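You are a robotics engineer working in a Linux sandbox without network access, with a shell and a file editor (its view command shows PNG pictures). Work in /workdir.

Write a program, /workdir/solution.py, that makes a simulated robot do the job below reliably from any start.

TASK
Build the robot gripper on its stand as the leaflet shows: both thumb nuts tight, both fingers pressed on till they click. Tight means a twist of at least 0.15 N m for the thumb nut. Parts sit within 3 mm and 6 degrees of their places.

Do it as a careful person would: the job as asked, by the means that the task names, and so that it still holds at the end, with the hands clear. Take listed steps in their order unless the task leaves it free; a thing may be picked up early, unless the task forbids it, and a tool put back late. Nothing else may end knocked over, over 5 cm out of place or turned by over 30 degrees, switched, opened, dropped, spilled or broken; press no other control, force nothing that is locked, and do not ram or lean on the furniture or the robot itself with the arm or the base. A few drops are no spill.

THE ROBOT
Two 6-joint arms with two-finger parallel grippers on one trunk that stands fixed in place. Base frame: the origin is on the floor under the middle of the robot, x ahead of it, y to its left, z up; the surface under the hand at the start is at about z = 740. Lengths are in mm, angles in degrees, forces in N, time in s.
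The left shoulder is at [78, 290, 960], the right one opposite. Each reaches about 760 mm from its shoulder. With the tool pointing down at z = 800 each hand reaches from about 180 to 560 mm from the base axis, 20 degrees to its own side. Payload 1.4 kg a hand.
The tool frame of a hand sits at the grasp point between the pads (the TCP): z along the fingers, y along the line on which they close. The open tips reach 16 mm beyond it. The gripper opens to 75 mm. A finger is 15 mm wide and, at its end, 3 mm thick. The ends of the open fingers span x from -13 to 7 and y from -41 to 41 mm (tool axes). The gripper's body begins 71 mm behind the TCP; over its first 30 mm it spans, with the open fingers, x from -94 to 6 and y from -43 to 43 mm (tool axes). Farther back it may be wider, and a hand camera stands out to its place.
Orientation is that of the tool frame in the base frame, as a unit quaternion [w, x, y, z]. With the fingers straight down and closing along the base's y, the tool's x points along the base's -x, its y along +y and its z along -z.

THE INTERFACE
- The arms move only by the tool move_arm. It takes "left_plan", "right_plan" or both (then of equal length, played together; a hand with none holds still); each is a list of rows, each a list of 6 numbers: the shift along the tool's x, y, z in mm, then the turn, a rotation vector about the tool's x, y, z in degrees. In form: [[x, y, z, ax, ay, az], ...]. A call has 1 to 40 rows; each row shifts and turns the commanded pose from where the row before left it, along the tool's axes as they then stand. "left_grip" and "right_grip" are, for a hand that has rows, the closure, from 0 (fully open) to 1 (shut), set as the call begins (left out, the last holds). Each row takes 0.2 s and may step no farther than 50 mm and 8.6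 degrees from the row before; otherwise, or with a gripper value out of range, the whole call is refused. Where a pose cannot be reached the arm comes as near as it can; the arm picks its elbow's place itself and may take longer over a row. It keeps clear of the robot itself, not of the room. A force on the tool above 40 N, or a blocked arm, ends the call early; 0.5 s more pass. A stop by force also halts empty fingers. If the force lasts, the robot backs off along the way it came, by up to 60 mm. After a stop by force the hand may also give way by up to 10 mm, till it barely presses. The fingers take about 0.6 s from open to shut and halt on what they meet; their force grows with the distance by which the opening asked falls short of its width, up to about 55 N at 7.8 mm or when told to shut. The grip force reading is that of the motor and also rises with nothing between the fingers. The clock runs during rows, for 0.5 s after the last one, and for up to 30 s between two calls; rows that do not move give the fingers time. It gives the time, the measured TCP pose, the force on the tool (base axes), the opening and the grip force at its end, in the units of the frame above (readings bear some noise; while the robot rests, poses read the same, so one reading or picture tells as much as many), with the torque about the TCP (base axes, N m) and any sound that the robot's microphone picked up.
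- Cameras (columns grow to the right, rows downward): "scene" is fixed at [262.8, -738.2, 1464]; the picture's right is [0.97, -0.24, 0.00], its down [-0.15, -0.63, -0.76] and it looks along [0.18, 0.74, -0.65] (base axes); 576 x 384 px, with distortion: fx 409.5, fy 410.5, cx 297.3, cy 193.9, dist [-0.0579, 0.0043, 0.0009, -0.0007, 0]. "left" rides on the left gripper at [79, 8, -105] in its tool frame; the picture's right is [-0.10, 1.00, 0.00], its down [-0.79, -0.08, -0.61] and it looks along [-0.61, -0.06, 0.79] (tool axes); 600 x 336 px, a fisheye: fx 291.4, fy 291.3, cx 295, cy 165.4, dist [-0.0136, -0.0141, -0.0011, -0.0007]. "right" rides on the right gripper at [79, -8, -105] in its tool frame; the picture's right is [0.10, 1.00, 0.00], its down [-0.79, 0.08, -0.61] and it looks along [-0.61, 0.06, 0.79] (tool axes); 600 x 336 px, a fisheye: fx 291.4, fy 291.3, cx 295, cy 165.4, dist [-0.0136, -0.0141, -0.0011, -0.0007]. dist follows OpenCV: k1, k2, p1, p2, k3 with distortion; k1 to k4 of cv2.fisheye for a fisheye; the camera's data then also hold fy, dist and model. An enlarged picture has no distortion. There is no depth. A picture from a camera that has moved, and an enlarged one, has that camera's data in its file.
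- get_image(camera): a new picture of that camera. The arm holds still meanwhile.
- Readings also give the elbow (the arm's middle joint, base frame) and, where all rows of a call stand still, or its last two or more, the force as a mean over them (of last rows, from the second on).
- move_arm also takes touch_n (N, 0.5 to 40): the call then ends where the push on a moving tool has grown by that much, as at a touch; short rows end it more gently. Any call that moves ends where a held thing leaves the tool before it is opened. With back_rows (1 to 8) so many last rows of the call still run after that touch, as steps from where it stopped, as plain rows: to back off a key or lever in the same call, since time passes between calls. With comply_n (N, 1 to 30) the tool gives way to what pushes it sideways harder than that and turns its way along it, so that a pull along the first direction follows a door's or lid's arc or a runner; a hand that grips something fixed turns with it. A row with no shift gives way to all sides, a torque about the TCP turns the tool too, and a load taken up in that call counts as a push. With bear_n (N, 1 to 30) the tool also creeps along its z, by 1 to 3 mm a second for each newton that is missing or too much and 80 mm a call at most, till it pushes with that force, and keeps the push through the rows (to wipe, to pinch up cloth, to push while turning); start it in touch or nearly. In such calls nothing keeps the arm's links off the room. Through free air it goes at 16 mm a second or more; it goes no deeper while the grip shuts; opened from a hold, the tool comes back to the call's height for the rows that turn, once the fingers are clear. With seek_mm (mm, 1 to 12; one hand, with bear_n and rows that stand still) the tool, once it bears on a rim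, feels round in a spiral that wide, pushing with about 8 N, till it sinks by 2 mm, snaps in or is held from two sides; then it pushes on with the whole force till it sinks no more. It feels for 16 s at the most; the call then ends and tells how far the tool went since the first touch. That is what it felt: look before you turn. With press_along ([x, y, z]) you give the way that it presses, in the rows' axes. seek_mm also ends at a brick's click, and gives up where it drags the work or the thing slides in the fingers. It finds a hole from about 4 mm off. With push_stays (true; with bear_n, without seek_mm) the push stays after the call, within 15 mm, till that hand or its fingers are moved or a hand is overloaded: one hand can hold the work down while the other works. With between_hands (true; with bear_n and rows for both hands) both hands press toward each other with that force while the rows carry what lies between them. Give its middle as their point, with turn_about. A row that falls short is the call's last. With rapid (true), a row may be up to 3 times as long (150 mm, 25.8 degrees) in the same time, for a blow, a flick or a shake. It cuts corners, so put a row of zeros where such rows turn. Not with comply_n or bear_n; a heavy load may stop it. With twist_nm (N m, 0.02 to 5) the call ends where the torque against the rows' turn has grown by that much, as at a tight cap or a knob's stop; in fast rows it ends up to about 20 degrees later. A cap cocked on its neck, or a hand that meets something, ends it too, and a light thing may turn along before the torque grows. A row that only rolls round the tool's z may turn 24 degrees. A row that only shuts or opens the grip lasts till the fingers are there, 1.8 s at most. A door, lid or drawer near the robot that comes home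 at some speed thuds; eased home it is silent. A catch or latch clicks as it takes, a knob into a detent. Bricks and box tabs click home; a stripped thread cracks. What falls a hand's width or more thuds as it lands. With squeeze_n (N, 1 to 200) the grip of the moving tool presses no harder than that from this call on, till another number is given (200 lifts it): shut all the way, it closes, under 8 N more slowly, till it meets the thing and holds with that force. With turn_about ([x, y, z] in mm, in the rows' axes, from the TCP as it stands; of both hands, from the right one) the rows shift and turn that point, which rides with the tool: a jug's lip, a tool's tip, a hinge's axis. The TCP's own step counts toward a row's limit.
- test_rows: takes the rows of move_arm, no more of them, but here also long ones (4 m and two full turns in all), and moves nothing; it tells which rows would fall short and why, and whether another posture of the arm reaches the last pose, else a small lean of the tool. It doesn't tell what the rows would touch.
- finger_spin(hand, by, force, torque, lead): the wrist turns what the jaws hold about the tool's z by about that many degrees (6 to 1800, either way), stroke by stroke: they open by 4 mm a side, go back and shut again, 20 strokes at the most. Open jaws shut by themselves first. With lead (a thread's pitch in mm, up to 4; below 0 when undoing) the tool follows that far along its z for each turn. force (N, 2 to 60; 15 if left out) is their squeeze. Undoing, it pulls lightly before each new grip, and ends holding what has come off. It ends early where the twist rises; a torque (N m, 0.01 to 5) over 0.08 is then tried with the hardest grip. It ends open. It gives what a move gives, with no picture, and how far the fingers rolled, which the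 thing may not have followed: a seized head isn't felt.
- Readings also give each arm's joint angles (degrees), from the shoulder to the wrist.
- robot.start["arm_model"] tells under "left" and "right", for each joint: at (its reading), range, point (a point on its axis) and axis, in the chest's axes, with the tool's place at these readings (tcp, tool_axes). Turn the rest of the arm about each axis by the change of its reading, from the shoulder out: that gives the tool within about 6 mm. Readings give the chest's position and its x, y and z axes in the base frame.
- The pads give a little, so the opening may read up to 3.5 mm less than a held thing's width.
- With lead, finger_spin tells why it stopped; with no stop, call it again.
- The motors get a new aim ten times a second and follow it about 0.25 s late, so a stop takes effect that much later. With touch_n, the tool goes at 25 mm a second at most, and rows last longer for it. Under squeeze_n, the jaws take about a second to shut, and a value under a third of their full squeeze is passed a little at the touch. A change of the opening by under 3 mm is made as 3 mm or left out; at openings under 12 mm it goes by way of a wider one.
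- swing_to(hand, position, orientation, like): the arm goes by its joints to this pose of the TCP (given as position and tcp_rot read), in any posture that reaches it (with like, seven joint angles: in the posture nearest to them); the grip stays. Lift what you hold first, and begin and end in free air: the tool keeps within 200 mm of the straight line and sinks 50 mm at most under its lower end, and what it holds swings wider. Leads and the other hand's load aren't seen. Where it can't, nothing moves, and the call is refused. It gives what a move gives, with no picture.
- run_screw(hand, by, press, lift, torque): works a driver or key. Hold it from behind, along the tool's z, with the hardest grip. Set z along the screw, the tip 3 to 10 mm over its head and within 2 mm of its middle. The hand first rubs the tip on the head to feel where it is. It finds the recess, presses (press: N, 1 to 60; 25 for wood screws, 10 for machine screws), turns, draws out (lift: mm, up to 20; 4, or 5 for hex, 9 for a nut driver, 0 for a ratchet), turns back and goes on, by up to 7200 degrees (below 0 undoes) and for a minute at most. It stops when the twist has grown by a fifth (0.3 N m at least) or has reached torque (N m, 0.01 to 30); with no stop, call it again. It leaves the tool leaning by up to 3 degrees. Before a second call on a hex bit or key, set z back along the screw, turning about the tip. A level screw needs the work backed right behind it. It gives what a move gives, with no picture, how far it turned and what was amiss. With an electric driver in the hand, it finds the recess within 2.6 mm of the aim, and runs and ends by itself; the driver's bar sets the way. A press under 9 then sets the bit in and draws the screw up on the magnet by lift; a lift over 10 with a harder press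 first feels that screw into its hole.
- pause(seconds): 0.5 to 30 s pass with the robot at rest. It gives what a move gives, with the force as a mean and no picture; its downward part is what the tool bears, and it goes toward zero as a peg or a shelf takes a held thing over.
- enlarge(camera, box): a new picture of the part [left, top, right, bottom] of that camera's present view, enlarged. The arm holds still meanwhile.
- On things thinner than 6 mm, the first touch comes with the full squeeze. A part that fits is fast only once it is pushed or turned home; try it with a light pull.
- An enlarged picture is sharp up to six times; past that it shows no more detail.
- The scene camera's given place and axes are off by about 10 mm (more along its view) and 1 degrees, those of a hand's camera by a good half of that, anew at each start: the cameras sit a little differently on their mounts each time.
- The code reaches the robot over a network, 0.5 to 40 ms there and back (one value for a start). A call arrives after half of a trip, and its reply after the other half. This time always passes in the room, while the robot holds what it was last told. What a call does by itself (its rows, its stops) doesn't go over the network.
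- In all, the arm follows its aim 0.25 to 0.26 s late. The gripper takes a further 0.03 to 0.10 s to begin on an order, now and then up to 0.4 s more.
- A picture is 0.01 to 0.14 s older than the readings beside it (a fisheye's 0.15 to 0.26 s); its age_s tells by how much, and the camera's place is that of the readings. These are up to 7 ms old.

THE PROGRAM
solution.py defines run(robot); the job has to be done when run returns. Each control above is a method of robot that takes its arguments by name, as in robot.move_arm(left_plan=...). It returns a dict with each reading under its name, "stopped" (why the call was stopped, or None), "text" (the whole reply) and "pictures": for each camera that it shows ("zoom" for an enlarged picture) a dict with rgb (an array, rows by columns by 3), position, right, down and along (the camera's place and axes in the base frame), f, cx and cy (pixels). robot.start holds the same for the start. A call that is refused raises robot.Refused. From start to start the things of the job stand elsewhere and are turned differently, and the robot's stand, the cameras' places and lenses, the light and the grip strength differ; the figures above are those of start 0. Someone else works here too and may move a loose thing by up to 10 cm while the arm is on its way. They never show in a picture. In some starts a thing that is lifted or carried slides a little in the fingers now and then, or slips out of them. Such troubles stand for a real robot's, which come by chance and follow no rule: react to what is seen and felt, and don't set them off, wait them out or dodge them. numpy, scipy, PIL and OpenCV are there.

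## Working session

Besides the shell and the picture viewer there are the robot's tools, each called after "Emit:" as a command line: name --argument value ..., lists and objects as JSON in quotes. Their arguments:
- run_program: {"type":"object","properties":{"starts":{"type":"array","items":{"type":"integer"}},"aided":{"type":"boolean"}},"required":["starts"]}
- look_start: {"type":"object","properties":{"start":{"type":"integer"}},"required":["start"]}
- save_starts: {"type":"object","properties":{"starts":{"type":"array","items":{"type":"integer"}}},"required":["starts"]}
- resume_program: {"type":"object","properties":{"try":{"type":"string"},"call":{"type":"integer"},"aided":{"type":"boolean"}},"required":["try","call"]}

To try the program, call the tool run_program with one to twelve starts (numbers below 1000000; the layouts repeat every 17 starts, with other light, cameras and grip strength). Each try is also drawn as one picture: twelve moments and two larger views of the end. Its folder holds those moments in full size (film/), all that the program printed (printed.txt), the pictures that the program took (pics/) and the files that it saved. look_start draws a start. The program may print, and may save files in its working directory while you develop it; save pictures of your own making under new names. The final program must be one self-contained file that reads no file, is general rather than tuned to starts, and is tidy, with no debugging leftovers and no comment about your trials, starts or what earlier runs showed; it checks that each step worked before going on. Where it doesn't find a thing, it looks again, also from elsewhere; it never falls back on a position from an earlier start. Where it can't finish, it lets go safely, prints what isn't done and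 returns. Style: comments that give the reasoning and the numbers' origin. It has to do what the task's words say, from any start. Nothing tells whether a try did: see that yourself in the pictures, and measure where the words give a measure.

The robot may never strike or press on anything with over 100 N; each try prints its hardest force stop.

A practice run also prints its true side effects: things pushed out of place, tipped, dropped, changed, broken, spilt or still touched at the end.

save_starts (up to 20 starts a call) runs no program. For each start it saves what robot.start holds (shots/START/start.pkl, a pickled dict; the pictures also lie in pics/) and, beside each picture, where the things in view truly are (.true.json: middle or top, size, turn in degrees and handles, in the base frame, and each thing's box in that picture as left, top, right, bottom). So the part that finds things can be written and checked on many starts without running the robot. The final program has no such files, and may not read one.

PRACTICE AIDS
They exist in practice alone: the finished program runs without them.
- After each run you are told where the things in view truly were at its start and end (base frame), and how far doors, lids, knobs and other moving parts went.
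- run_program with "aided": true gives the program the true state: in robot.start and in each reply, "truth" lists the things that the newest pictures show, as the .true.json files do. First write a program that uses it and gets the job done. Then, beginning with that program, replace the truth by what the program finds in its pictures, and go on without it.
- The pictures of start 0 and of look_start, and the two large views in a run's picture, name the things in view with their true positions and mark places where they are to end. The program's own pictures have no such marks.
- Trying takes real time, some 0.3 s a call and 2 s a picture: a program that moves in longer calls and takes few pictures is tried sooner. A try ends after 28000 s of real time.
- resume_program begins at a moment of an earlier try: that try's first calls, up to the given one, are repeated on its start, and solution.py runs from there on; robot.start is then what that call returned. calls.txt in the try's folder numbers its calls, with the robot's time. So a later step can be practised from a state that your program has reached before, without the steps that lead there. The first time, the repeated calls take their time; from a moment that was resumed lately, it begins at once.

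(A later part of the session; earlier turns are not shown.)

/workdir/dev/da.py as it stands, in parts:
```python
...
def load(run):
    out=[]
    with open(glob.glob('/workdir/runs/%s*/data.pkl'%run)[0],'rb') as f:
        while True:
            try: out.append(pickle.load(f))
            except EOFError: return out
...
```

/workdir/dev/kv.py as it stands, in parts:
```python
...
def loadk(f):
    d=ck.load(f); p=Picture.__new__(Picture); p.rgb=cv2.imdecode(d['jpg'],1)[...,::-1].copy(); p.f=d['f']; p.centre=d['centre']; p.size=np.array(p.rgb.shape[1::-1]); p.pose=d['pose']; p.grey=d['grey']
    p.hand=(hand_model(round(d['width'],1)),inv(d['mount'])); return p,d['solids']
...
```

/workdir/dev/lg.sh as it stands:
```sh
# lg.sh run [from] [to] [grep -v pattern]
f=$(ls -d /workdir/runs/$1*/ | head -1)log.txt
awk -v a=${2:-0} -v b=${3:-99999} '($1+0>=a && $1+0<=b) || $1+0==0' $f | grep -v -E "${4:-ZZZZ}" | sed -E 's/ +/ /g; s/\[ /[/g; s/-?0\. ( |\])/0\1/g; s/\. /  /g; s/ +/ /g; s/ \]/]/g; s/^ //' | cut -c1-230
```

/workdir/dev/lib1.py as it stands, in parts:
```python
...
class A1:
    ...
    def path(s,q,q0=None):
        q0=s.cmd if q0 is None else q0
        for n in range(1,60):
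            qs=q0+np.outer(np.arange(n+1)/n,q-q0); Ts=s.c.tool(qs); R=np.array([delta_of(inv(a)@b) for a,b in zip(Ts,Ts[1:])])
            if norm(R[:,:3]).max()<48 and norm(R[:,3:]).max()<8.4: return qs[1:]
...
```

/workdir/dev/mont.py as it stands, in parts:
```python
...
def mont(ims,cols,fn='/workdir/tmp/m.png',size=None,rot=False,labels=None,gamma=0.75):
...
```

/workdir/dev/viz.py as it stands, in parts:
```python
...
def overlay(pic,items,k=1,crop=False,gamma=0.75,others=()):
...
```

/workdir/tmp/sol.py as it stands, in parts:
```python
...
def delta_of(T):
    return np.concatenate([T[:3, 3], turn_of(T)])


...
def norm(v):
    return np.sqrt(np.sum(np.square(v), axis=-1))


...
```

View /workdir/tmp/m.png

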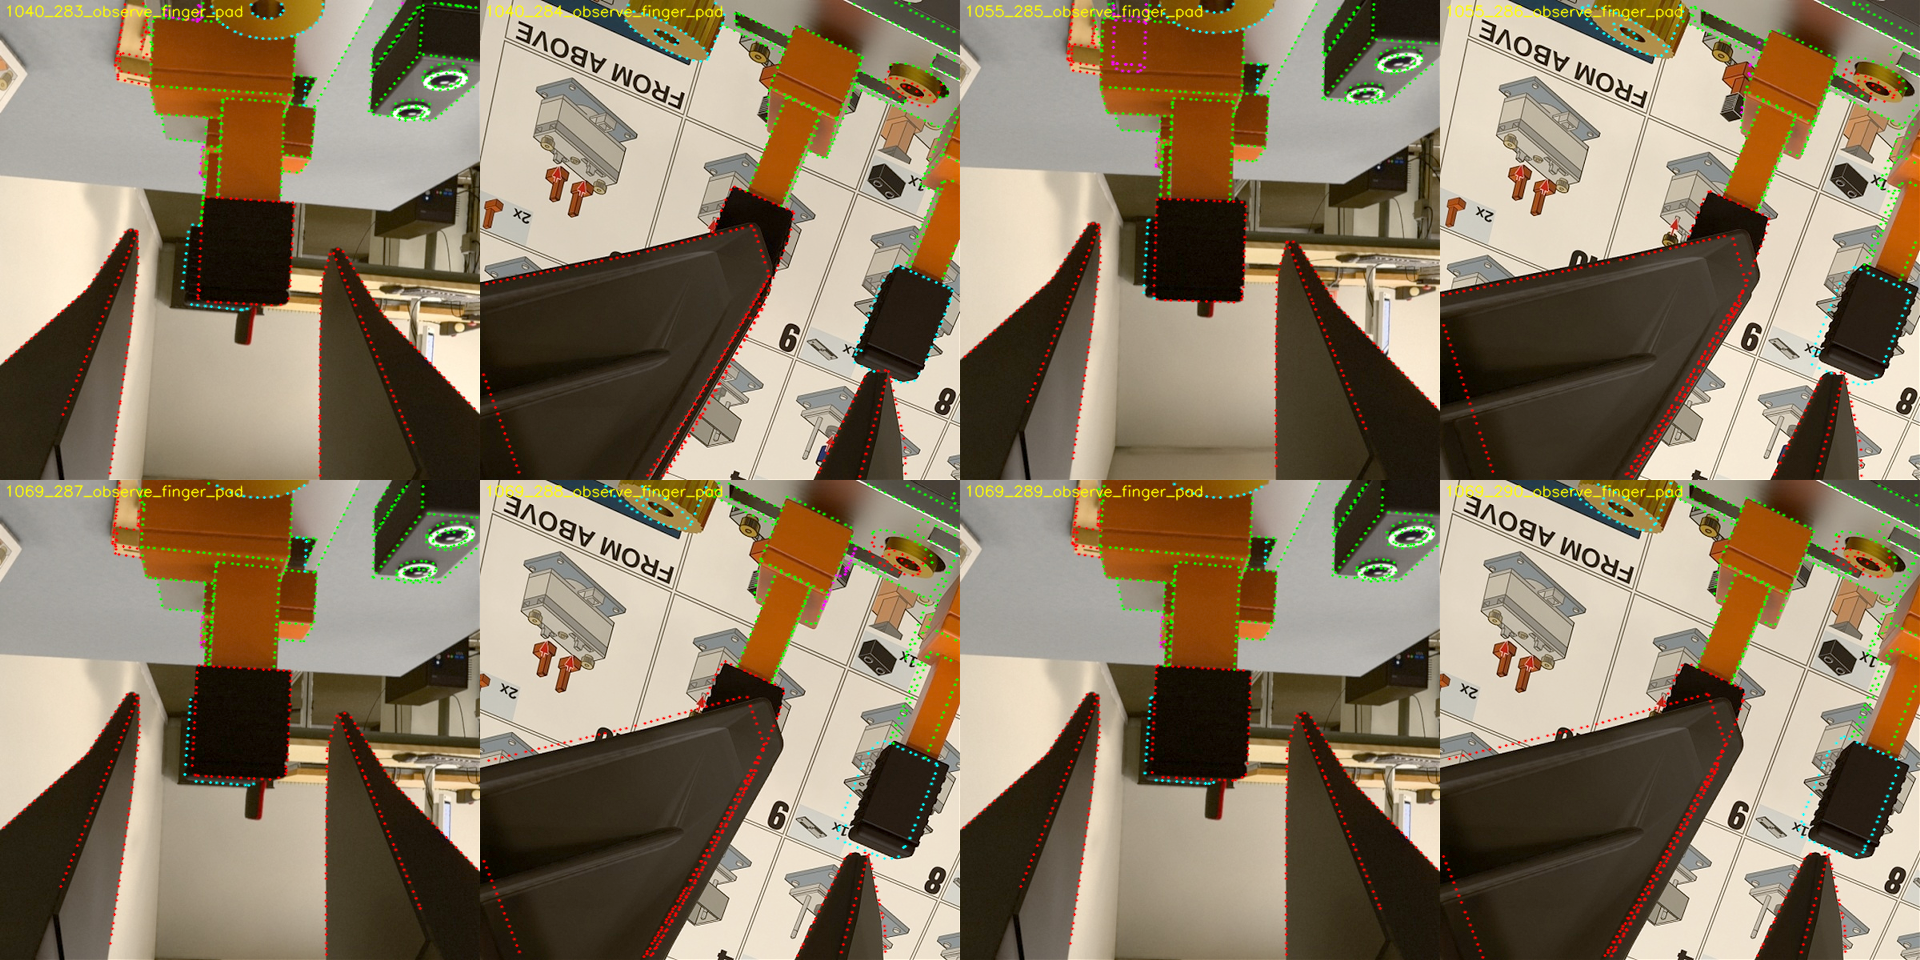

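```bash
cd /workdir; sed -n 250,316p src/j_work.py; cat src/b_fit.py | sed -n 95,240p
```

```text
        def hidden(eye):
            rays = marks - eye
            share = np.clip(((balls - eye) * rays).sum(-1) / (rays * rays).sum(-1), 0, 1)
            lost = (norm(eye + share[..., None] * rays - balls) < radii).any(0)
            lost |= hand.hit(apply(inv(tools[0]), eye), rays @ tools[0][:3, :3])[0] < 0.99
            return (lost | self.hidden(eye, marks)).mean()

        apart = np.min([self.arms_gap(watcher, q, b) for b in busy], 0) > 40
        apart &= (watcher.chain.tool(q)[:, 2, :3] @ hand_corners(OPEN).T).min(1) + watcher.chain.tool(q)[:, 2, 3] > self.table + 45
        picks = np.flatnonzero(apart)[np.argsort(costs[apart])[:200]]
        costs = np.array([costs[k] + 6 * hidden(eyes[k]) for k in picks])
        watcher.forget_fix()
        found = self.go_first(watcher, q[picks], costs)
        LOG(' watcher', found, len(q), len(picks), norm(focus - watcher.camera()[:3, 3]), hidden(watcher.camera()[:3, 3]), unit(focus - watcher.camera()[:3, 3]) @ unit(focus - (tools[0] @ arm.mount())[:3, 3]))  # dev
        return [watcher] if found else []

    def watch_with_both(self, thing, below=0):
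        """Point both cameras at a part of the assembly, or at a spot below it, from different sides."""
        target = thing.middle() - below * Z
        first, second = sorted(self.arms, key=lambda arm: norm(target - arm.chain.foot))
        first.forget_fix()
        if not self.look_at(first, target, 60, (230, 330), (25, 55)):
            raise Halt("no view of the %s" % thing.kind.name)
        return [first] + self.post_watcher(first, [first.tool()], thing, shift(0, 0, -below) @ thing.pose)

    def under(self, step):
        """The parts that rock and slide together under a step's part, from the lowest up."""
        return self.under(step.on) + [self.placed[step.on]] if step.on and step.on.kind in LOOSE else []

    def observe(self, arms, thing, step, slip=1.0, margin=12):
        """Fit the assembly and a part to a picture from each of the arms. This corrects the arms for the
        time being, the part's pose (in the jaws, if it is held), and that of the loose parts under it.
        slip scales how far the part may have moved."""
        rim, group = apply(step.seat(self), [0, 0, step.rim]), self.under(step)
        reach = np.vstack([apply(self.where(thing), thing.model.corners), rim - 15, rim + 15]
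                          + [t.middle() for t in group[1:]])
        centre = (reach.min(0) + reach.max(0)) / 2
        self.pictures = [arm.picture(centre, norm(reach - centre).max() + margin) for arm in arms]
        for picture in self.pictures:
            if not picture.arm.fixed:
                back = inv(picture.pose)
                solids = [(t.model, back @ t.pose) for t in self.assembly([thing])]
                change, _ = best_shift(picture, solids, 7 * picture.f / norm(apply(back, centre)),
                                       self.hiders(picture, self.assembly([thing])), coarse=4)
                picture.arm.chain = picture.arm.chain.moved(shift(*centre - apply(picture.pose @ change @ back, centre)))
                picture.pose = picture.arm.camera()
        guesses = self.seek(group + [thing], 5, [2, 0, -2, -4]) if group and thing.built else {}
        score, weakest = self.refit(thing, group, centre, slip, guesses)
        if weakest < 0.4:
            self.refit(thing, group, centre, slip, {**self.seek([thing], 12, [0]), **self.seek(group, 5, [0, -4, 4, -8, 8])}, 1.1 * score)

    def where(self, thing):
        holder = self.holder(thing)
        return holder.tool() @ holder.held[1] if holder else thing.pose

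    def seek(self, things, reach, leans):
        """New poses for things that have moved together by more than a fit can follow: up to reach mm,
        after a lean about the first one's x axis."""
        views, found = [(picture, self.hiders(picture, things)) for picture in self.pictures], []
        for angle in leans if things else ():
            rock = self.where(things[0]) @ pose(rot_x(angle)) @ inv(self.where(things[0]))
            moved, score = best_place(views, [(t.model, rock @ self.where(t)) for t in things], reach)
            found.append((score, {t: shift(*moved) @ rock @ self.where(t) for t in things}))
        return max(found, key=lambda f: f[0], default=(0, {}))[1]

    def refit(self, thing, group, centre, slip, guesses, to_beat=-1.0):
    steps = np.arange(-reach - 1, reach + 2)
    tangents = normals[:, ::-1] * [-1, 1]
    line = pixels[:, None] + steps[:, None] * normals[:, None]
    dx, dy = (sum(sample(g, line + s * tangents[:, None]) for s in (-1.7, 0, 1.7)) / 3 for g in picture.slopes)
    nx, ny = (normals[:, i, None, None].astype(np.float32) for i in (0, 1))
    across, slant = norm(dx * nx + dy * ny), norm(dx * ny - dy * nx)
    return across, slant


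def edge_marks(picture, pixels, normals, reach):
    """Candidate edges across each model edge: offsets in pixels, and a belief from 0 to 1."""
    across, slant = edge_profiles(picture, pixels, normals, reach)
    before, here, after = across[:, :-2], across[:, 1:-1], across[:, 2:]
    peak = (here > before) & (here >= after)
    offset = np.arange(-reach, reach + 1) + 0.5 * (after - before) / np.maximum(2 * here - before - after, 1e-6) * peak
    strength = np.maximum(here - 2.2 * slant[:, 1:-1] - 1.0, 0)
    belief = peak * strength / (strength + 3.0)
    best = np.argsort(-belief, 1)[:, :6]
    return np.take_along_axis(offset, best, 1), np.take_along_axis(belief, best, 1)


class Fit:
    """What fit() found: parameters, their covariance, and per term the count of visible edge points
    and the share of them that lie on an edge of the picture."""

    def __init__(self, values, covariance, counts, shares):
        self.values, self.covariance, self.counts, self.shares = values, covariance, counts, shares
        self.spread = np.sqrt(np.diag(covariance))
        self.share = float(np.dot(counts, shares) / max(1, sum(counts)))


def fit(terms, places, spread, reaches=(14, 7, 3), spacing=5.0):
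    """Fit parameters so that model edges fall on picture edges.

    terms: (picture, model, what may hide it) each; places(values) gives each term's pose in its
    camera. spread: how far each parameter is expected to lie from zero. Each edge point is drawn to
    all picture edges within its reach by a weight that narrows step by step, so that a wrong
    neighbour does not hold it."""
    spread = np.asarray(spread, float)
    values, prior = np.zeros(len(spread)), np.diag(spread ** -2.0)
    edges, moved = None, 0.0
    for reach in reaches:
        now = places(values)
        if edges is None or moved > 5:
            edges, moved = [visible_edges(*term[:2], T, term[2], spacing) for term, T in zip(terms, now)], 0.0
        counts = [len(points) for points, _ in edges]
        if not any(counts):
            return Fit(values, np.diag(spread ** 2), counts, [0.0] * len(terms))
        nudged = np.array([places(values + 1e-3 * e) for e in np.eye(len(values))])
        rows, marks = [], []
        for k, ((picture, _, _), (points, normals)) in enumerate(zip(terms, edges)):
            if len(points):
                pixels = picture.pixels(apply(now[k], points))
                others = picture.pixels(np.swapaxes(nudged[:, k, :3, :3] @ points.T + nudged[:, k, :3, 3:], 1, 2))
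                rows.append(((others - pixels) * normals).sum(-1).T / 1e-3)
                marks.append(edge_marks(picture, pixels, normals, reach))
        rows, (offsets, beliefs) = np.vstack(rows), (np.vstack(v) for v in zip(*marks))
        step = np.zeros(len(values))
        for width in np.repeat(np.geomspace(reach / 2, max(0.7, reach / 6), 4), 3):
            weight = beliefs * np.exp(-0.5 * ((offsets - (rows @ step)[:, None]) / width) ** 2)
            total = weight.sum(1)
            aim = (weight * offsets).sum(1) / np.maximum(total, 1e-9)
            # Neighbouring points err alike, so each counts as a tenth of a measurement.
            trust = 0.1 * total / (total + 0.15) / width ** 2
            information = rows.T @ (rows * trust[:, None]) + prior
            step = np.linalg.solve(information, rows.T @ (trust * aim) - prior @ values)
        values, moved = values + step, moved + np.abs(rows @ step).max()
    on_edge = np.minimum(1.5 * (beliefs * np.exp(-0.5 * ((offsets - (rows @ step)[:, None]) / 1.2) ** 2)).max(1), 1)
    shares = [float(s.mean()) if len(s) else 0.0 for s in np.split(on_edge, np.cumsum(counts)[:-1])]
    return Fit(values, np.linalg.inv(information), counts, shares)


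def shift_scores(picture, solids, reach, others, coarse):
    """Slide the edges of (model, pose in the camera) pairs over the picture, by up to reach pixels in
    steps of coarse. Gives the edge points, and a map of how many of them meet an edge at each shift."""
    edges = [visible_edges(picture, model, T, [s for s in (*solids, *others) if s[1] is not T], 7.0) for model, T in solids]
    points = np.vstack([apply(T, points) for (points, _), (_, T) in zip(edges, solids)])
    normals = np.vstack([normals for _, normals in edges])
    maps = direction_maps(picture, coarse)
    r = int(reach / coarse) + 1
    padded = np.pad(maps, ((0, 0), (r, r), (r, r)))
    cells = np.minimum((picture.pixels(points) / coarse).astype(int), np.array(maps.shape[:0:-1]) - 1)
    total = np.zeros((2 * r + 1, 2 * r + 1), np.float32)
    for (u, v), b in zip(cells, direction_bins(normals, len(maps))):
        total += padded[b, v:v + 2 * r + 1, u:u + 2 * r + 1]
    return points, total


def best_shift(picture, solids, reach, others=(), coarse=3):
    """The turn about the camera that brings some solids to their best match, and that match from 0 to 1."""
    points, total = shift_scores(picture, solids, reach, others, coarse)
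    if len(points) < 8:
        return np.eye(4), 0.0
    cell = np.array(np.unravel_index(total.argmax(), total.shape)[::-1]) - len(total) // 2
    middle = points.mean(0)
    a, b = unit(middle), unit(picture.rays(picture.pixels(middle) + coarse * cell))
    return pose(turn(np.degrees(np.cross(a, b)))), float(total.max() / len(points))


def best_place(views, solids, reach, coarse=4):
    """The shift in space, up to reach mm each way, at which some solids (base frame) match best in all
    views, and that match. views: (picture, what may hide the solids in it) each."""
    steps = np.linspace(-reach, reach, 37)
    grid = np.stack(np.meshgrid(steps, steps, steps), -1).reshape(len(steps), -1, 3)
    score = -0.03 * norm(grid) / reach
    for picture, others in views:
        back = inv(picture.pose)
        far = norm(apply(back, solids[0][1][:3, 3]))
        points, total = shift_scores(picture, [(m, back @ W) for m, W in solids], 1.5 * reach * picture.f / far, others, coarse)
        if len(points):
            cells = (picture.pixels(points.mean(0) + grid @ picture.pose[:3, :3]) - picture.pixels(points.mean(0))) / coarse
            score += sample(total, cells + len(total) // 2) / (len(points) + 30) / len(views)
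    return grid.reshape(-1, 3)[score.argmax()], float(score.max())


def best_slide(picture, model, T, slides, others, coarse=6):
    """Of some shifts in the camera's frame, the one at which most of a model's edge points meet an edge,
    and how many do beyond chance. Unlike a shift of the picture, this holds for a big thing close by."""
    points, normals = visible_edges(picture, model, T, others, 9.0)
    maps = direction_maps(picture, coarse)
    pixels = picture.pixels(apply(T, points) + slides[:, None])
    u, v = np.moveaxis(np.clip(pixels / coarse, 0, np.array(maps.shape[:0:-1]) - 1).astype(int), -1, 0)
    scores = ((maps[direction_bins(normals, len(maps)), v, u] - 0.15) * picture.holds(pixels)).sum(1)
    return slides[scores.argmax()], float(scores.max())


def direction_bins(normals, count):
    return np.round(np.arctan2(normals[:, 1], normals[:, 0]) / np.pi * count).astype(int) % count


def direction_maps(picture, coarse, count=12):
    """For each of count directions, a shrunk map of where the picture has edges that face that way."""
    cache = picture.__dict__.setdefault("_maps", {})
    if coarse not in cache:
        dx, dy = picture.slopes
        xx, yy, xy = (cv2.blur((a * b).sum(-1), (3, 3)) for a, b in ((dx, dx), (dy, dy), (dx, dy)))
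        strength = np.maximum(np.sqrt(np.hypot(xx - yy, 2 * xy)) - 2.0, 0)
        strength /= strength + 3.0
        angle = np.arctan2(2 * xy, xx - yy) / 2
        maps = []
        for k in range(count):
            one = strength * np.maximum(np.cos(2 * (angle - k * np.pi / count)), 0) ** 6
            one = cv2.dilate(one, np.ones((coarse, coarse), np.uint8))[coarse // 2::coarse, coarse // 2::coarse]
            maps.append(cv2.GaussianBlur(one, (0, 0), 0.6))
        cache[coarse] = np.array(maps)
    return cache[coarse]
```

```bash
cd /workdir/dev; cat > t136.py <<'EOF'
from kv import *
from l_main import *
R='/workdir/runs/051_start136/k/'
names=['1037_282','1040_284','1055_286','1069_288','1069_290']
P=[loadk(R+n+'_observe_finger_pad.pkl') for n in names]
p0,s0=P[1]
nm={id(k.model):k.name for k in KINDS}
for n,(p,s) in zip(names,P):
    print(n,p.f,p.centre,p.size, delta_of(inv(p0.pose)@p.pose))
    for (m,T),(m0,T0) in list(zip(s,s0)):
        if m is m0 and id(m) in nm and nm[id(m)] in ('finger','finger pad','cover','thumb nut'): print('    ',nm[id(m)],delta_of(inv(T0)@T))
EOF
python t136.py
```

```text
1037_282 1425.0 [653.8 598.9] [600 600] [-1.85 -0.59 -0.97 -0.11  0.34 -0.03]
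     finger pad [-0.34 -0.4   0.29 -0.15 -0.61  0.  ]
     finger [-0.47 -0.22  0.27  0.19  0.15 -0.03]
     cover [ 0.43  0.21  0.28  0.01 -0.03  0.01]
     thumb nut [ 0.39  0.1   0.31  0.01 -0.03 -0.  ]
     thumb nut [ 0.39  0.1   0.25  0.01 -0.03 -0.  ]
     finger [-0.32  0.73 -0.05  0.02  0.02 -0.35]
     finger pad [-0.25  0.71 -0.04  0.02  0.03 -0.35]
1040_284 1425.0 [653.8 601.1] [600 600] [ 0. -0.  0.  0.  0. -0.]
     finger pad [ 0.  0.  0. -0. -0.  0.]
     finger [-0.  0.  0.  0. -0.  0.]
     cover [-0.  0.  0. -0. -0.  0.]
     thumb nut [ 0.  0.  0. -0.  0.  0.]
     thumb nut [ 0. -0.  0. -0.  0.  0.]
     finger [ 0.  0.  0.  0. -0. -0.]
     finger pad [-0.  0.  0. -0.  0. -0.]
1055_286 1425.0 [648.6 603.8] [600 600] [-0.4   0.09 -0.01 -0.   -0.   -0.03]
     finger pad [ 4.58  0.31 -1.53  1.63 -0.85 -0.42]
     finger [ 4.48  1.46 -2.28  2.51 -0.1  -0.49]
     cover [ 0.45 -1.05 -1.62 -0.08  0.04 -0.21]
     thumb nut [ 0.04 -1.19 -1.66 -0.08  0.04 -0.03]
     thumb nut [ 0.04 -1.13 -1.58 -0.08  0.04 -0.03]
     finger [-0.38 -0.09 -0.27 -0.01  0.03  0.  ]
     finger pad [-0.36 -0.08 -0.27 -0.01  0.03  0.  ]
1069_288 1439.2 [629.8 605.4] [600 600] [-1.1   1.15  0.9  -0.08 -0.   -0.09]
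     finger pad [ 2.32  0.71 -2.44  1.99 -2.08 -0.07]
     finger [ 1.71  2.25 -3.25  3.36 -0.25 -2.05]
     cover [ 0.33 -1.99 -2.53 -0.18  0.07 -0.28]
     thumb nut [-0.13 -2.03 -2.61 -0.18  0.07 -0.05]
     thumb nut [-0.13 -1.92 -2.45 -0.18  0.07 -0.05]
     finger [-0.34 -1.21 -1.88 -0.09  0.07 -0.03]
     finger pad [-0.3  -1.12 -1.91 -0.09  0.07 -0.03]
1069_290 1439.2 [629.8 605.4] [600 600] [-1.59  1.43  1.45 -0.17 -0.02 -0.14]
     finger pad [ 2.45  0.27 -2.4   1.86 -2.35 -0.11]
     finger [ 1.7   1.92 -3.06  3.26 -0.27 -2.02]
     cover [-0.62 -1.73 -2.62 -0.21  0.12 -0.22]
     thumb nut [-1.16 -1.79 -2.75 -0.21  0.12 -0.08]
     thumb nut [-1.16 -1.62 -2.49 -0.21  0.12 -0.08]
     finger [-0.51 -2.   -2.78 -0.19  0.1  -0.05]
     finger pad [-0.44 -1.82 -2.82 -0.19  0.1  -0.05]
```

```bash
cd /workdir/dev; cat >> t136.py <<'EOF'
g=lambda p: cv2.cvtColor(p.rgb,cv2.COLOR_RGB2GRAY).astype(np.float32)
for n,(p,s) in zip(names,P):
    for box in ((60,60,160,260),(20,470,90,590)):
        t=g(p0)[box[0]:box[2],box[1]:box[3]]
        r=cv2.matchTemplate(np.pad(g(p),40),t,cv2.TM_CCOEFF_NORMED); y,x=np.unravel_index(r.argmax(),r.shape)
        print(n,box,np.array([x-40-box[1],y-40-box[0]])-(p.centre-p0.centre),r.max())
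ims=[overlay(P[k][0],s0,1.0,gamma=1) for k in (1,2,3)]
mont(ims,3,labels=names[1:4])
EOF
python t136.py | tail -10
```

```text
1037_282 (60, 60, 160, 260) [-2.   0.2] 0.9581557
1037_282 (20, 470, 90, 590) [-2.   1.2] 0.98782754
1040_284 (60, 60, 160, 260) [0. 0.] 0.99999976
1040_284 (20, 470, 90, 590) [0. 0.] 0.9999995
1055_286 (60, 60, 160, 260) [ 9.2 -4.7] 0.96454054
1055_286 (20, 470, 90, 590) [13.2 -4.7] 0.93202347
1069_288 (60, 60, 160, 260) [ 10.  -12.3] 0.91973394
1069_288 (20, 470, 90, 590) [ 20.  -13.3] 0.9441721
1069_290 (60, 60, 160, 260) [ 10.  -12.3] 0.91973394
1069_290 (20, 470, 90, 590) [ 20.  -13.3] 0.9441721
```

View /workdir/tmp/m.png

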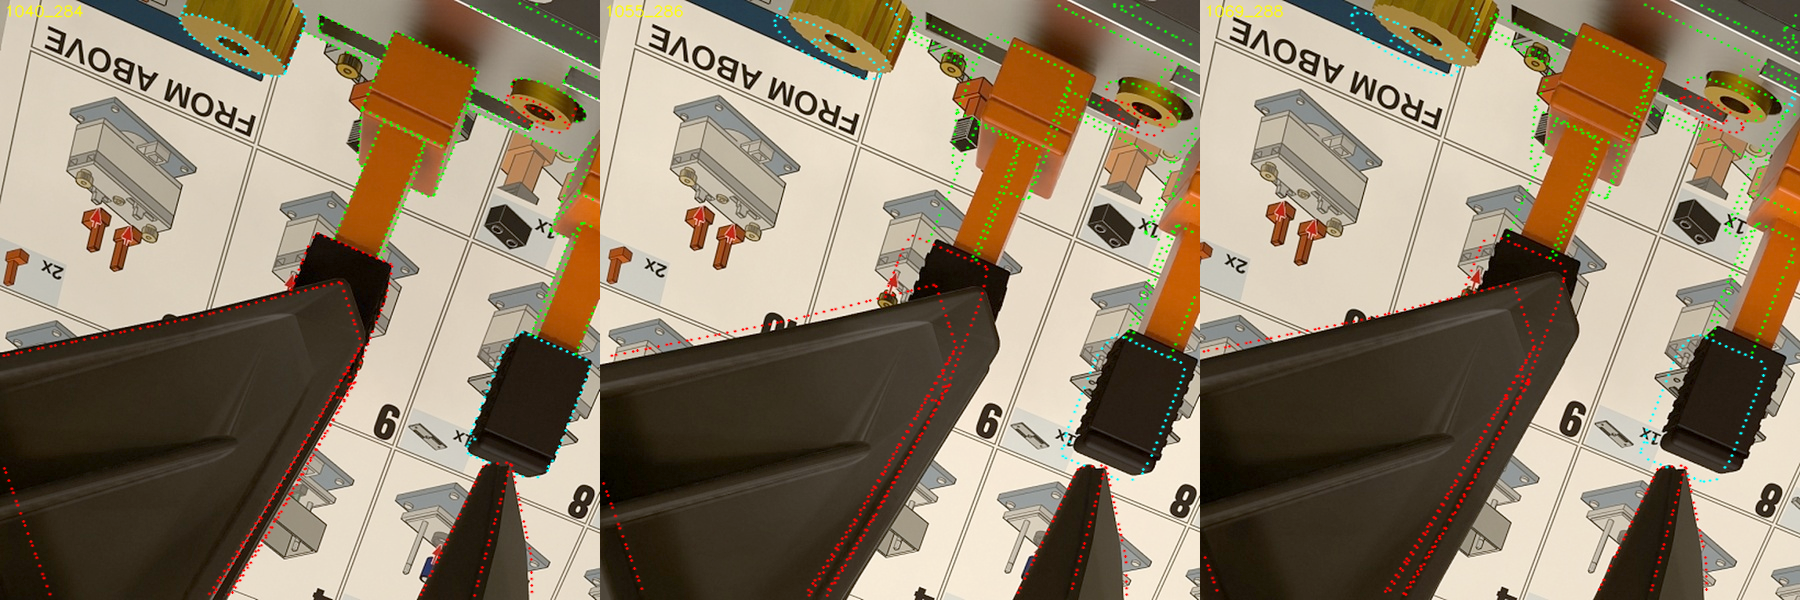

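```bash
cd /workdir/runs/051_start136; sed -n 1033,1070p calls.txt | cut -c1-170; ls pics | tail -30; for f in $(ls pics/*.json | tail -10); do echo $f; python -c "
import json,sys; d=json.load(open('$f')); print({k:d[k] for k in d if k in ('position','along','right','age_s','camera')})"; done
```

```text
1033 1376.5 s move_arm
1034 1380.3 s move_arm
1035 1381.0 s swing_to
1036 1381.1 s enlarge
1037 1381.1 s enlarge
1038 1383.5 s move_arm
1039 1383.5 s enlarge
1040 1383.6 s enlarge
1041 1385.3 s move_arm
1042 1386.4 s move_arm
1043 1387.6 s move_arm
1044 1388.7 s move_arm
1045 1391.0 s move_arm
1046 1392.1 s move_arm
1047 1393.3 s move_arm
1048 1394.4 s move_arm
1049 1395.7 s move_arm
1050 1397.1 s move_arm
1051 1398.0 s move_arm
1052 1400.3 s move_arm
1053 1401.0 s swing_to
1054 1401.0 s enlarge
1055 1401.1 s enlarge
1056 1403.0 s move_arm
1057 1404.2 s move_arm
1058 1405.3 s move_arm
1059 1407.6 s move_arm
1060 1408.8 s move_arm
1061 1409.9 s move_arm
1062 1411.0 s move_arm
1063 1412.3 s move_arm
1064 1413.7 s move_arm
1065 1414.6 s move_arm
1066 1417.7 s move_arm
1067 1418.5 s swing_to
1068 1418.5 s enlarge
1069 1418.5 s enlarge
1070 1421.2 s move_arm
957_zoom.json
957_zoom.png
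960_zoom.json
960_zoom.png
962_zoom.json
962_zoom.png
965_zoom.json
965_zoom.png
970_zoom.json
970_zoom.png
971_zoom.json
971_zoom.png
973_zoom.json
973_zoom.png
981_zoom.json
981_zoom.png
983_zoom.json
983_zoom.png
986_zoom.json
986_zoom.png
990_zoom.json
990_zoom.png
991_zoom.json
991_zoom.png
994_zoom.json
994_zoom.png
995_zoom.json
995_zoom.png
999_zoom.json
999_zoom.png
pics/971_zoom.json
{'position': [393.2, -22.9, 1013.3], 'right': [-0.0726, 0.9967, -0.0337], 'along': [0.9084, 0.0521, -0.415], 'age_s': 0.157}
pics/973_zoom.json
{'position': [327.8, -253.9, 853.3], 'right': [-0.9984, -0.0556, -0.0021], 'along': [-0.0483, 0.8855, -0.4621], 'age_s': 0.181}
pics/981_zoom.json
{'position': [313.4, 28.4, 836.3], 'right': [0.9975, -0.0552, 0.0436], 'along': [-0.047, -0.9842, -0.1705], 'age_s': 0.193}
pics/983_zoom.json
{'position': [315.2, -6.6, 796.6], 'right': [0.9983, -0.048, 0.0341], 'along': [-0.0412, -0.9831, -0.1785], 'age_s': 0.185}
pics/986_zoom.json
{'position': [317.8, -6.3, 826.7], 'right': [0.9984, -0.0437, 0.0356], 'along': [-0.037, -0.9849, -0.1689], 'age_s': 0.207}
pics/990_zoom.json
{'position': [381.0, -14.7, 988.5], 'right': [0.0541, 0.9983, -0.0241], 'along': [0.9781, -0.0578, -0.1999], 'age_s': 0.187}
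pics/991_zoom.json
{'position': [381.0, -14.8, 988.5], 'right': [0.0542, 0.9983, -0.0241], 'along': [0.9781, -0.058, -0.1998], 'age_s': 0.188}
pics/994_zoom.json
{'position': [377.4, -17.0, 977.3], 'right': [0.0535, 0.9985, -0.0162], 'along': [0.9805, -0.0556, -0.1885], 'age_s': 0.194}
pics/995_zoom.json
{'position': [479.3, -337.9, 991.3], 'right': [-0.893, 0.3812, 0.2394], 'along': [0.4009, 0.9153, 0.0383], 'age_s': 0.177}
pics/999_zoom.json
{'position': [377.8, -15.4, 975.5], 'right': [0.062, 0.9981, -0.0023], 'along': [0.9802, -0.0613, -0.1883], 'age_s': 0.2}
```

```bash
cd /workdir/runs/051_start136; for n in 1036 1037 1039 1040 1054 1055 1068 1069; do python -c "
import json,sys; d=json.load(open('pics/${n}_zoom.json')); print($n,{k:d[k] for k in d if k in ('position','along','right','camera')})"; done; cd /workdir; cat > dev/creep.py <<'EOF'
import json,glob,sys,numpy as np,os
for run in sys.argv[1:]:
    calls={int(l.split()[0]):l.split()[3] for l in open(run+'/calls.txt') if l.split()[0].isdigit()}
    fs=sorted(glob.glob(run+'/pics/*_zoom.json'),key=lambda f:int(os.path.basename(f).split('_')[0]))
    D=[(int(os.path.basename(f).split('_')[0]),json.load(open(f))) for f in fs]
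    for (n0,a),(n1,b),(n2,c),(n3,d) in zip(D,D[1:],D[2:],D[3:]):
        if n1==n0+1 and n3==n2+1:
            dp=np.subtract(d['position'],b['position']); da=np.degrees(np.linalg.norm(np.subtract(d['along'],b['along']))); dr=np.degrees(np.linalg.norm(np.subtract(d['right'],b['right'])))
            if np.linalg.norm(dp)<20 and (np.linalg.norm(dp)>0.5 or max(da,dr)>0.15): print(run[-3:],n1,n3,dp.round(1),round(da,2),round(dr,2),[calls[k][0] for k in range(n1+1,n2)].count('s'),n2-n1-1)
EOF
python dev/creep.py runs/051_start136 runs/051_start143 runs/051_start121 | head -70
```

```text
1039 {'position': [431.7, -263.2, 848.4], 'right': [-0.7438, 0.3271, 0.5829], 'along': [0.3903, 0.9205, -0.0186]}
1054 {'position': [424.1, -342.8, 810.5], 'right': [-0.8419, 0.5391, -0.0258], 'along': [0.5025, 0.7653, -0.4025]}
136 110 129 [-0.2  0.7  0.7] 0.22 0.24 1 17
136 168 183 [-0.3 -0.4 -0.7] 0.18 0.16 1 13
136 218 234 [-0.7 -0.7 -1.3] 0.02 0.25 1 14
136 372 392 [-1.3  0.5 -0.1] 0.15 0.04 1 18
136 428 437 [-0.4 -0.2 -1.2] 0.02 0.11 0 7
136 437 444 [-0.1 -0.2 -0.6] 0.03 0.07 0 5
136 444 449 [-0.2 -0.1 -0.5] 0.01 0.05 0 3
136 535 554 [-0.7 -1.6  1.4] 0.17 0.24 1 17
136 554 573 [ 0.  -0.7  1.9] 0.15 0.28 3 17
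136 573 586 [ 0.1 -0.2  1.1] 0.09 0.14 2 11
136 586 617 [0.2 0.4 1.3] 0.12 0.19 6 29
136 697 705 [-0.2  0.5  0.1] 0.05 0.04 0 6
136 705 710 [-0.4  0.1 -0.3] 0.02 0.03 0 3
136 724 746 [-0.7 -0.6  2.3] 0.32 0.32 1 20
136 746 768 [-1.1  0.1  1.3] 0.16 0.19 2 20
136 768 784 [-0.4  0.   0.8] 0.09 0.09 2 14
136 883 894 [-0.5 -0.8  0.2] 0.08 0.06 0 9
136 925 952 [-1.1  0.9  2.7] 0.46 0.27 1 25
136 1010 1015 [ 1.   0.1 -1.1] 0.19 0.2 0 3Traceback (most recent call last):
  File "<string>", line 2, in <module>
    import json,sys; d=json.load(open('pics/1036_zoom.json')); print(1036,{k:d[k] for k in d if k in ('position','along','right','camera')})
                                 ~~~~^^^^^^^^^^^^^^^^^^^^^^^
FileNotFoundError: [Errno 2] No such file or directory: 'pics/1036_zoom.json'
Traceback (most recent call last):
  File "<string>", line 2, in <module>
    import json,sys; d=json.load(open('pics/1037_zoom.json')); print(1037,{k:d[k] for k in d if k in ('position','along','right','camera')})
                                 ~~~~^^^^^^^^^^^^^^^^^^^^^^^
FileNotFoundError: [Errno 2] No such file or directory: 'pics/1037_zoom.json'
Traceback (most recent call last):
  File "<string>", line 2, in <module>
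    import json,sys; d=json.load(open('pics/1040_zoom.json')); print(1040,{k:d[k] for k in d if k in ('position','along','right','camera')})
                                 ~~~~^^^^^^^^^^^^^^^^^^^^^^^
FileNotFoundError: [Errno 2] No such file or directory: 'pics/1040_zoom.json'
Traceback (most recent call last):
  File "<string>", line 2, in <module>
    import json,sys; d=json.load(open('pics/1055_zoom.json')); print(1055,{k:d[k] for k in d if k in ('position','along','right','camera')})
                                 ~~~~^^^^^^^^^^^^^^^^^^^^^^^
FileNotFoundError: [Errno 2] No such file or directory: 'pics/1055_zoom.json'
Traceback (most recent call last):
  File "<string>", line 2, in <module>
    import json,sys; d=json.load(open('pics/1068_zoom.json')); print(1068,{k:d[k] for k in d if k in ('position','along','right','camera')})
                                 ~~~~^^^^^^^^^^^^^^^^^^^^^^^
FileNotFoundError: [Errno 2] No such file or directory: 'pics/1068_zoom.json'
Traceback (most recent call last):
  File "<string>", line 2, in <module>
    import json,sys; d=json.load(open('pics/1069_zoom.json')); print(1069,{k:d[k] for k in d if k in ('position','along','right','camera')})
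                                 ~~~~^^^^^^^^^^^^^^^^^^^^^^^
FileNotFoundError: [Errno 2] No such file or directory: 'pics/1069_zoom.json'
Traceback (most recent call last):
  File "/workdir/dev/creep.py", line 9, in <module>
    if np.linalg.norm(dp)<20 and (np.linalg.norm(dp)>0.5 or max(da,dr)>0.15): print(run[-3:],n1,n3,dp.round(1),round(da,2),round(dr,2),[calls[k][0] for k in range(n1+1,n2)].count('s'),n2-n1-1)
                                                                                                                                        ~~~~~^^^
KeyError: 1101
```

```bash
cd /workdir; sh dev/lg.sh 051_start127 135 200 'nudge' | cut -c1-200 | head -90; python dev/kv.py 051_start127 168-190 cols=5 size=380
```

```text
135 213.2 in hand 0.63 [-0.21 0.08 0.22 -0.04 0.06 -0.01] 14.70 
136 213.2 observe [capa:101/0.79 stand:1185/0.84 moto:217/0.87] [-0.1 -0 0.3 0.1 0 0] [0.4 -0.6 0]
136 213.2 gate [-0.69 -0.72 37.25 -0.21 -0.42 0]
138 216.1 gate [1.47 0.41 3.82 -0.04 -0.52 0]
140 216.1 observe [capa:113/0.76 stand:986/0.76 moto:323/0.78 stand:1051/0.68 moto:160/0.74] [0.1 0 -0.1 -0 0.2 0] [0.2 -0.7 0]
140 216.1 gate [1.31 0.29 3.8 0.05 -0.54 0]
141 217.5 gate [-0.11 -0.29 0 -0.2 -0.1 0]
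142 218.7 gate [0.21 -0.18 0.21 -0.09 -0.01 0]
142 218.7 gate [0.21 -0.18 0.21 -0.09 -0.01 0]
144 218.7 observe [capa:113/0.74 stand:997/0.76 moto:338/0.77 stand:1083/0.68 moto:160/0.75] [0.2 -0.1 -0.1 -0.1 0.1 0] [0.1 -0.7 0]
144 218.7 gate [-0.24 0.34 0.3 -0.03 -0.07 0]
145 220.1 gate [-0.17 0.38 0.33 -0 -0.04 0]
146 221.2 gate [-0.65 1.12 0.31 -0.02 -0.06 0]
147 222.3 gate [0.76 -1.4 0 -0.42 -0.16 0]
148 223.5 gate [-0.05 -0.2 0.27 -0.13 -0.07 0]
148 223.5 gate [-0.05 -0.2 0.27 -0.13 -0.07 0]
150 223.5 observe [capa:114/0.78 stand:970/0.76 moto:332/0.78 stand:1062/0.68 moto:161/0.76] [0.1 -0 -0.2 -0 0.1 0] [0.1 -0.7 0]
150 223.5 gate [0.15 0.01 0.44 -0.1 -0.12 0]
151 225.1 dip to 2.30 [-1.72 0.56 3.85 -0.69 1.12 0] [-2.9 -1.6 3]
152 226.2 sink to -2.00 [-0.66 0.34 4.52 0.37 -0.03 0] [4.8 1.7 1.4]
154 226.2 observe [capa:109/0.78 stand:906/0.74 moto:310/0.67 stand:1120/0.64 moto:156/0.76] [-0.1 0.1 0.1 -0.3 -0.1 0] [0 -0.8 0]
154 226.2 down [-0.82 -0.32 3.95 0.25 -0.28 0]
156 228.5 gate [-1.33 -0.41 1.12 0.53 -0.54 0]
158 228.5 observe [capa:114/0.74 stand:983/0.76 moto:326/0.79 stand:1083/0.68 moto:161/0.75] [-0.2 -0 0.4 0.1 0 0] [0.1 -0.7 0]
158 228.5 gate [-0.94 -0.62 0.98 0.54 -0.43 0]
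159 229.9 gate [-0.02 0.38 1.1 0.79 0 0]
160 231.0 gate [0.2 -0.24 0.96 0.72 -0.03 0]
160 231.0 gate [0.2 -0.24 0.96 0.72 -0.03 0]
162 231.0 observe [capa:112/0.78 stand:997/0.78 moto:328/0.78 stand:1087/0.68 moto:160/0.75] [-0.2 0.1 0.2 0.1 -0 0] [0.1 -0.7 0]
162 231.0 gate [0.17 -0.12 0.88 0.68 0.07 0]
163 232.6 dip to 2.30 [-1.67 -0.14 3.49 0.11 1.52 0] [-3.9 -0.4 1.7]
164 233.5 sink to -2.00 [0.59 0.41 3.86 0.4 0.02 0] [5.3 1.5 -0.3]
166 233.5 observe [capa:111/0.77 stand:942/0.72 moto:308/0.67 stand:1144/0.65 moto:158/0.78] [0.1 -0 -0.1 -0.4 -0.2 -0.1] [0 -0.8 0]
166 233.5 down [0.29 0.13 3.59 0.18 -0.22 0]
171 237.7 observe [capa:109/0.79 stand:912/0.73 moto:307/0.71 stand:1144/0.66 moto:158/0.75] [-0.1 0 0.1 0.2 -0.5 0] [0.1 -0.7 0]
171 237.7 pressed 6 False [1.95 0.85 3.68 -0.2 -0.56 0]
176 241.3 observe [capa:108/0.79 stand:917/0.73 moto:308/0.71 stand:1142/0.66 moto:158/0.76] [0 -0 0 0.2 -0.1 0] [0.1 -0.8 0]
176 241.3 pressed 12 False [1.79 0.86 3.74 -0.26 -0.42 0]
181 245.2 observe [capa:137/0.09 stand:1278/0.75 moto:274/0.80 stand:1232/0.66 moto:158/0.77] [-0.9 0.2 -0.1 -0.4 1.8 0] [0.1 -0.7 0]
181 245.2 resought 10/13 [capa:140/0.05 stand:1273/0.76 moto:275/0.80 stand:1234/0.66 moto:157/0.79] [-0.2 -0.2 -0.1 0.7 -0.1 0] [0.1 -0.7 0]
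181 245.2 guesses [0.03 0.03]
181 245.2 SEATED capacitor [0.85 0.08 0.02 -0.39 1.81 0] 0.03
185 256.5 watcher True 4267 200 321.44 0.82 0.36
187 256.5 observe [capa:116/0.05 stand:1181/0.69 moto:358/0.68 capa:52/0.13 stand:1339/0.65 moto:208/0.41] [-0.5 -0 0 0.6 0 0] [0.4 -0.7 0]
187 256.5 resought 33/14 [capa:101/0.22 stand:1195/0.69 moto:358/0.68 stand:1334/0.65 moto:212/0.42] [-0.1 -0.1 0.1 0.6 -0.5 0] [0.4 -0.6 0]
187 256.5 guesses [0.02 0.04]
187 256.5 SEATED capacitor [-7.84 6.51 -5.66 0.7 0.19 0] 0.04
187 256.5 HALT the capacitor is not to be seen in its seat
190 262.0 watcher True 4369 200 367.63 0.57 0.38
192 262.0 observe [capa:92/0.03 stand:1416/0.73 moto:246/0.74 capa:59/0.12 stand:1465/0.64 moto:217/0.71] [1.1 0.6 0.2 0.8 2 0] [0.3 -0.6 0]
192 262.0 resought 17/11 [capa:86/0.20 stand:1405/0.74 moto:248/0.74 stand:1473/0.64 moto:214/0.72] [0.1 1.2 -0.4 0.1 -1 0] [0.3 -0.6 0]
192 262.0 guesses [0.01 0.02 0.02 0.04]
192 262.0 SEATED capacitor [-10.35 10.72 -0.57 0.41 1.25 0] 0.04
195 266.8 watcher True 4361 200 232.79 0.85 0.03
197 266.8 observe [capa:94/0.05 stand:1348/0.74 moto:240/0.75 capa:127/0.19 stand:1013/0.62 moto:251/0.76] [-0.9 1.7 2.4 -1.9 -0.1 0] [0.3 -0.7 0]
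197 266.8 resought 46/31 [capa:118/0.16 stand:1350/0.74 moto:241/0.78 capa:39/0.69 stand:1028/0.60 moto:252/0.75] [-0.8 -0.2 -0.2 1.2 -1.5 0] [0.3 -0.7 0]
197 266.8 guesses [0.04 0.12 0.12 0.09]
197 266.8 SEATED capacitor [-13.28 12.07 7.88 -0.64 -1.92 0] 0.12
199 270.4 review []
199 270.4 blob grey [354 -14.] []
199 270.4 blob grey [358 -84.] []
File "/workdir/dev/devrun.py", line 35, in run
c.bring(step.kind,step)
~~~~~~~^^^^^^^^^^^^^^^^
File "/workdir/src/l_main.py", line 94, in bring
self.search(kind, step)
~~~~~~~~~~~^^^^^^^^^^^^
File "/workdir/src/l_main.py", line 26, in search
raise Stuck("the %s is nowhere to be seen" % kind.name)
i_grasp.Stuck: the capacitor is nowhere to be seen

10
```

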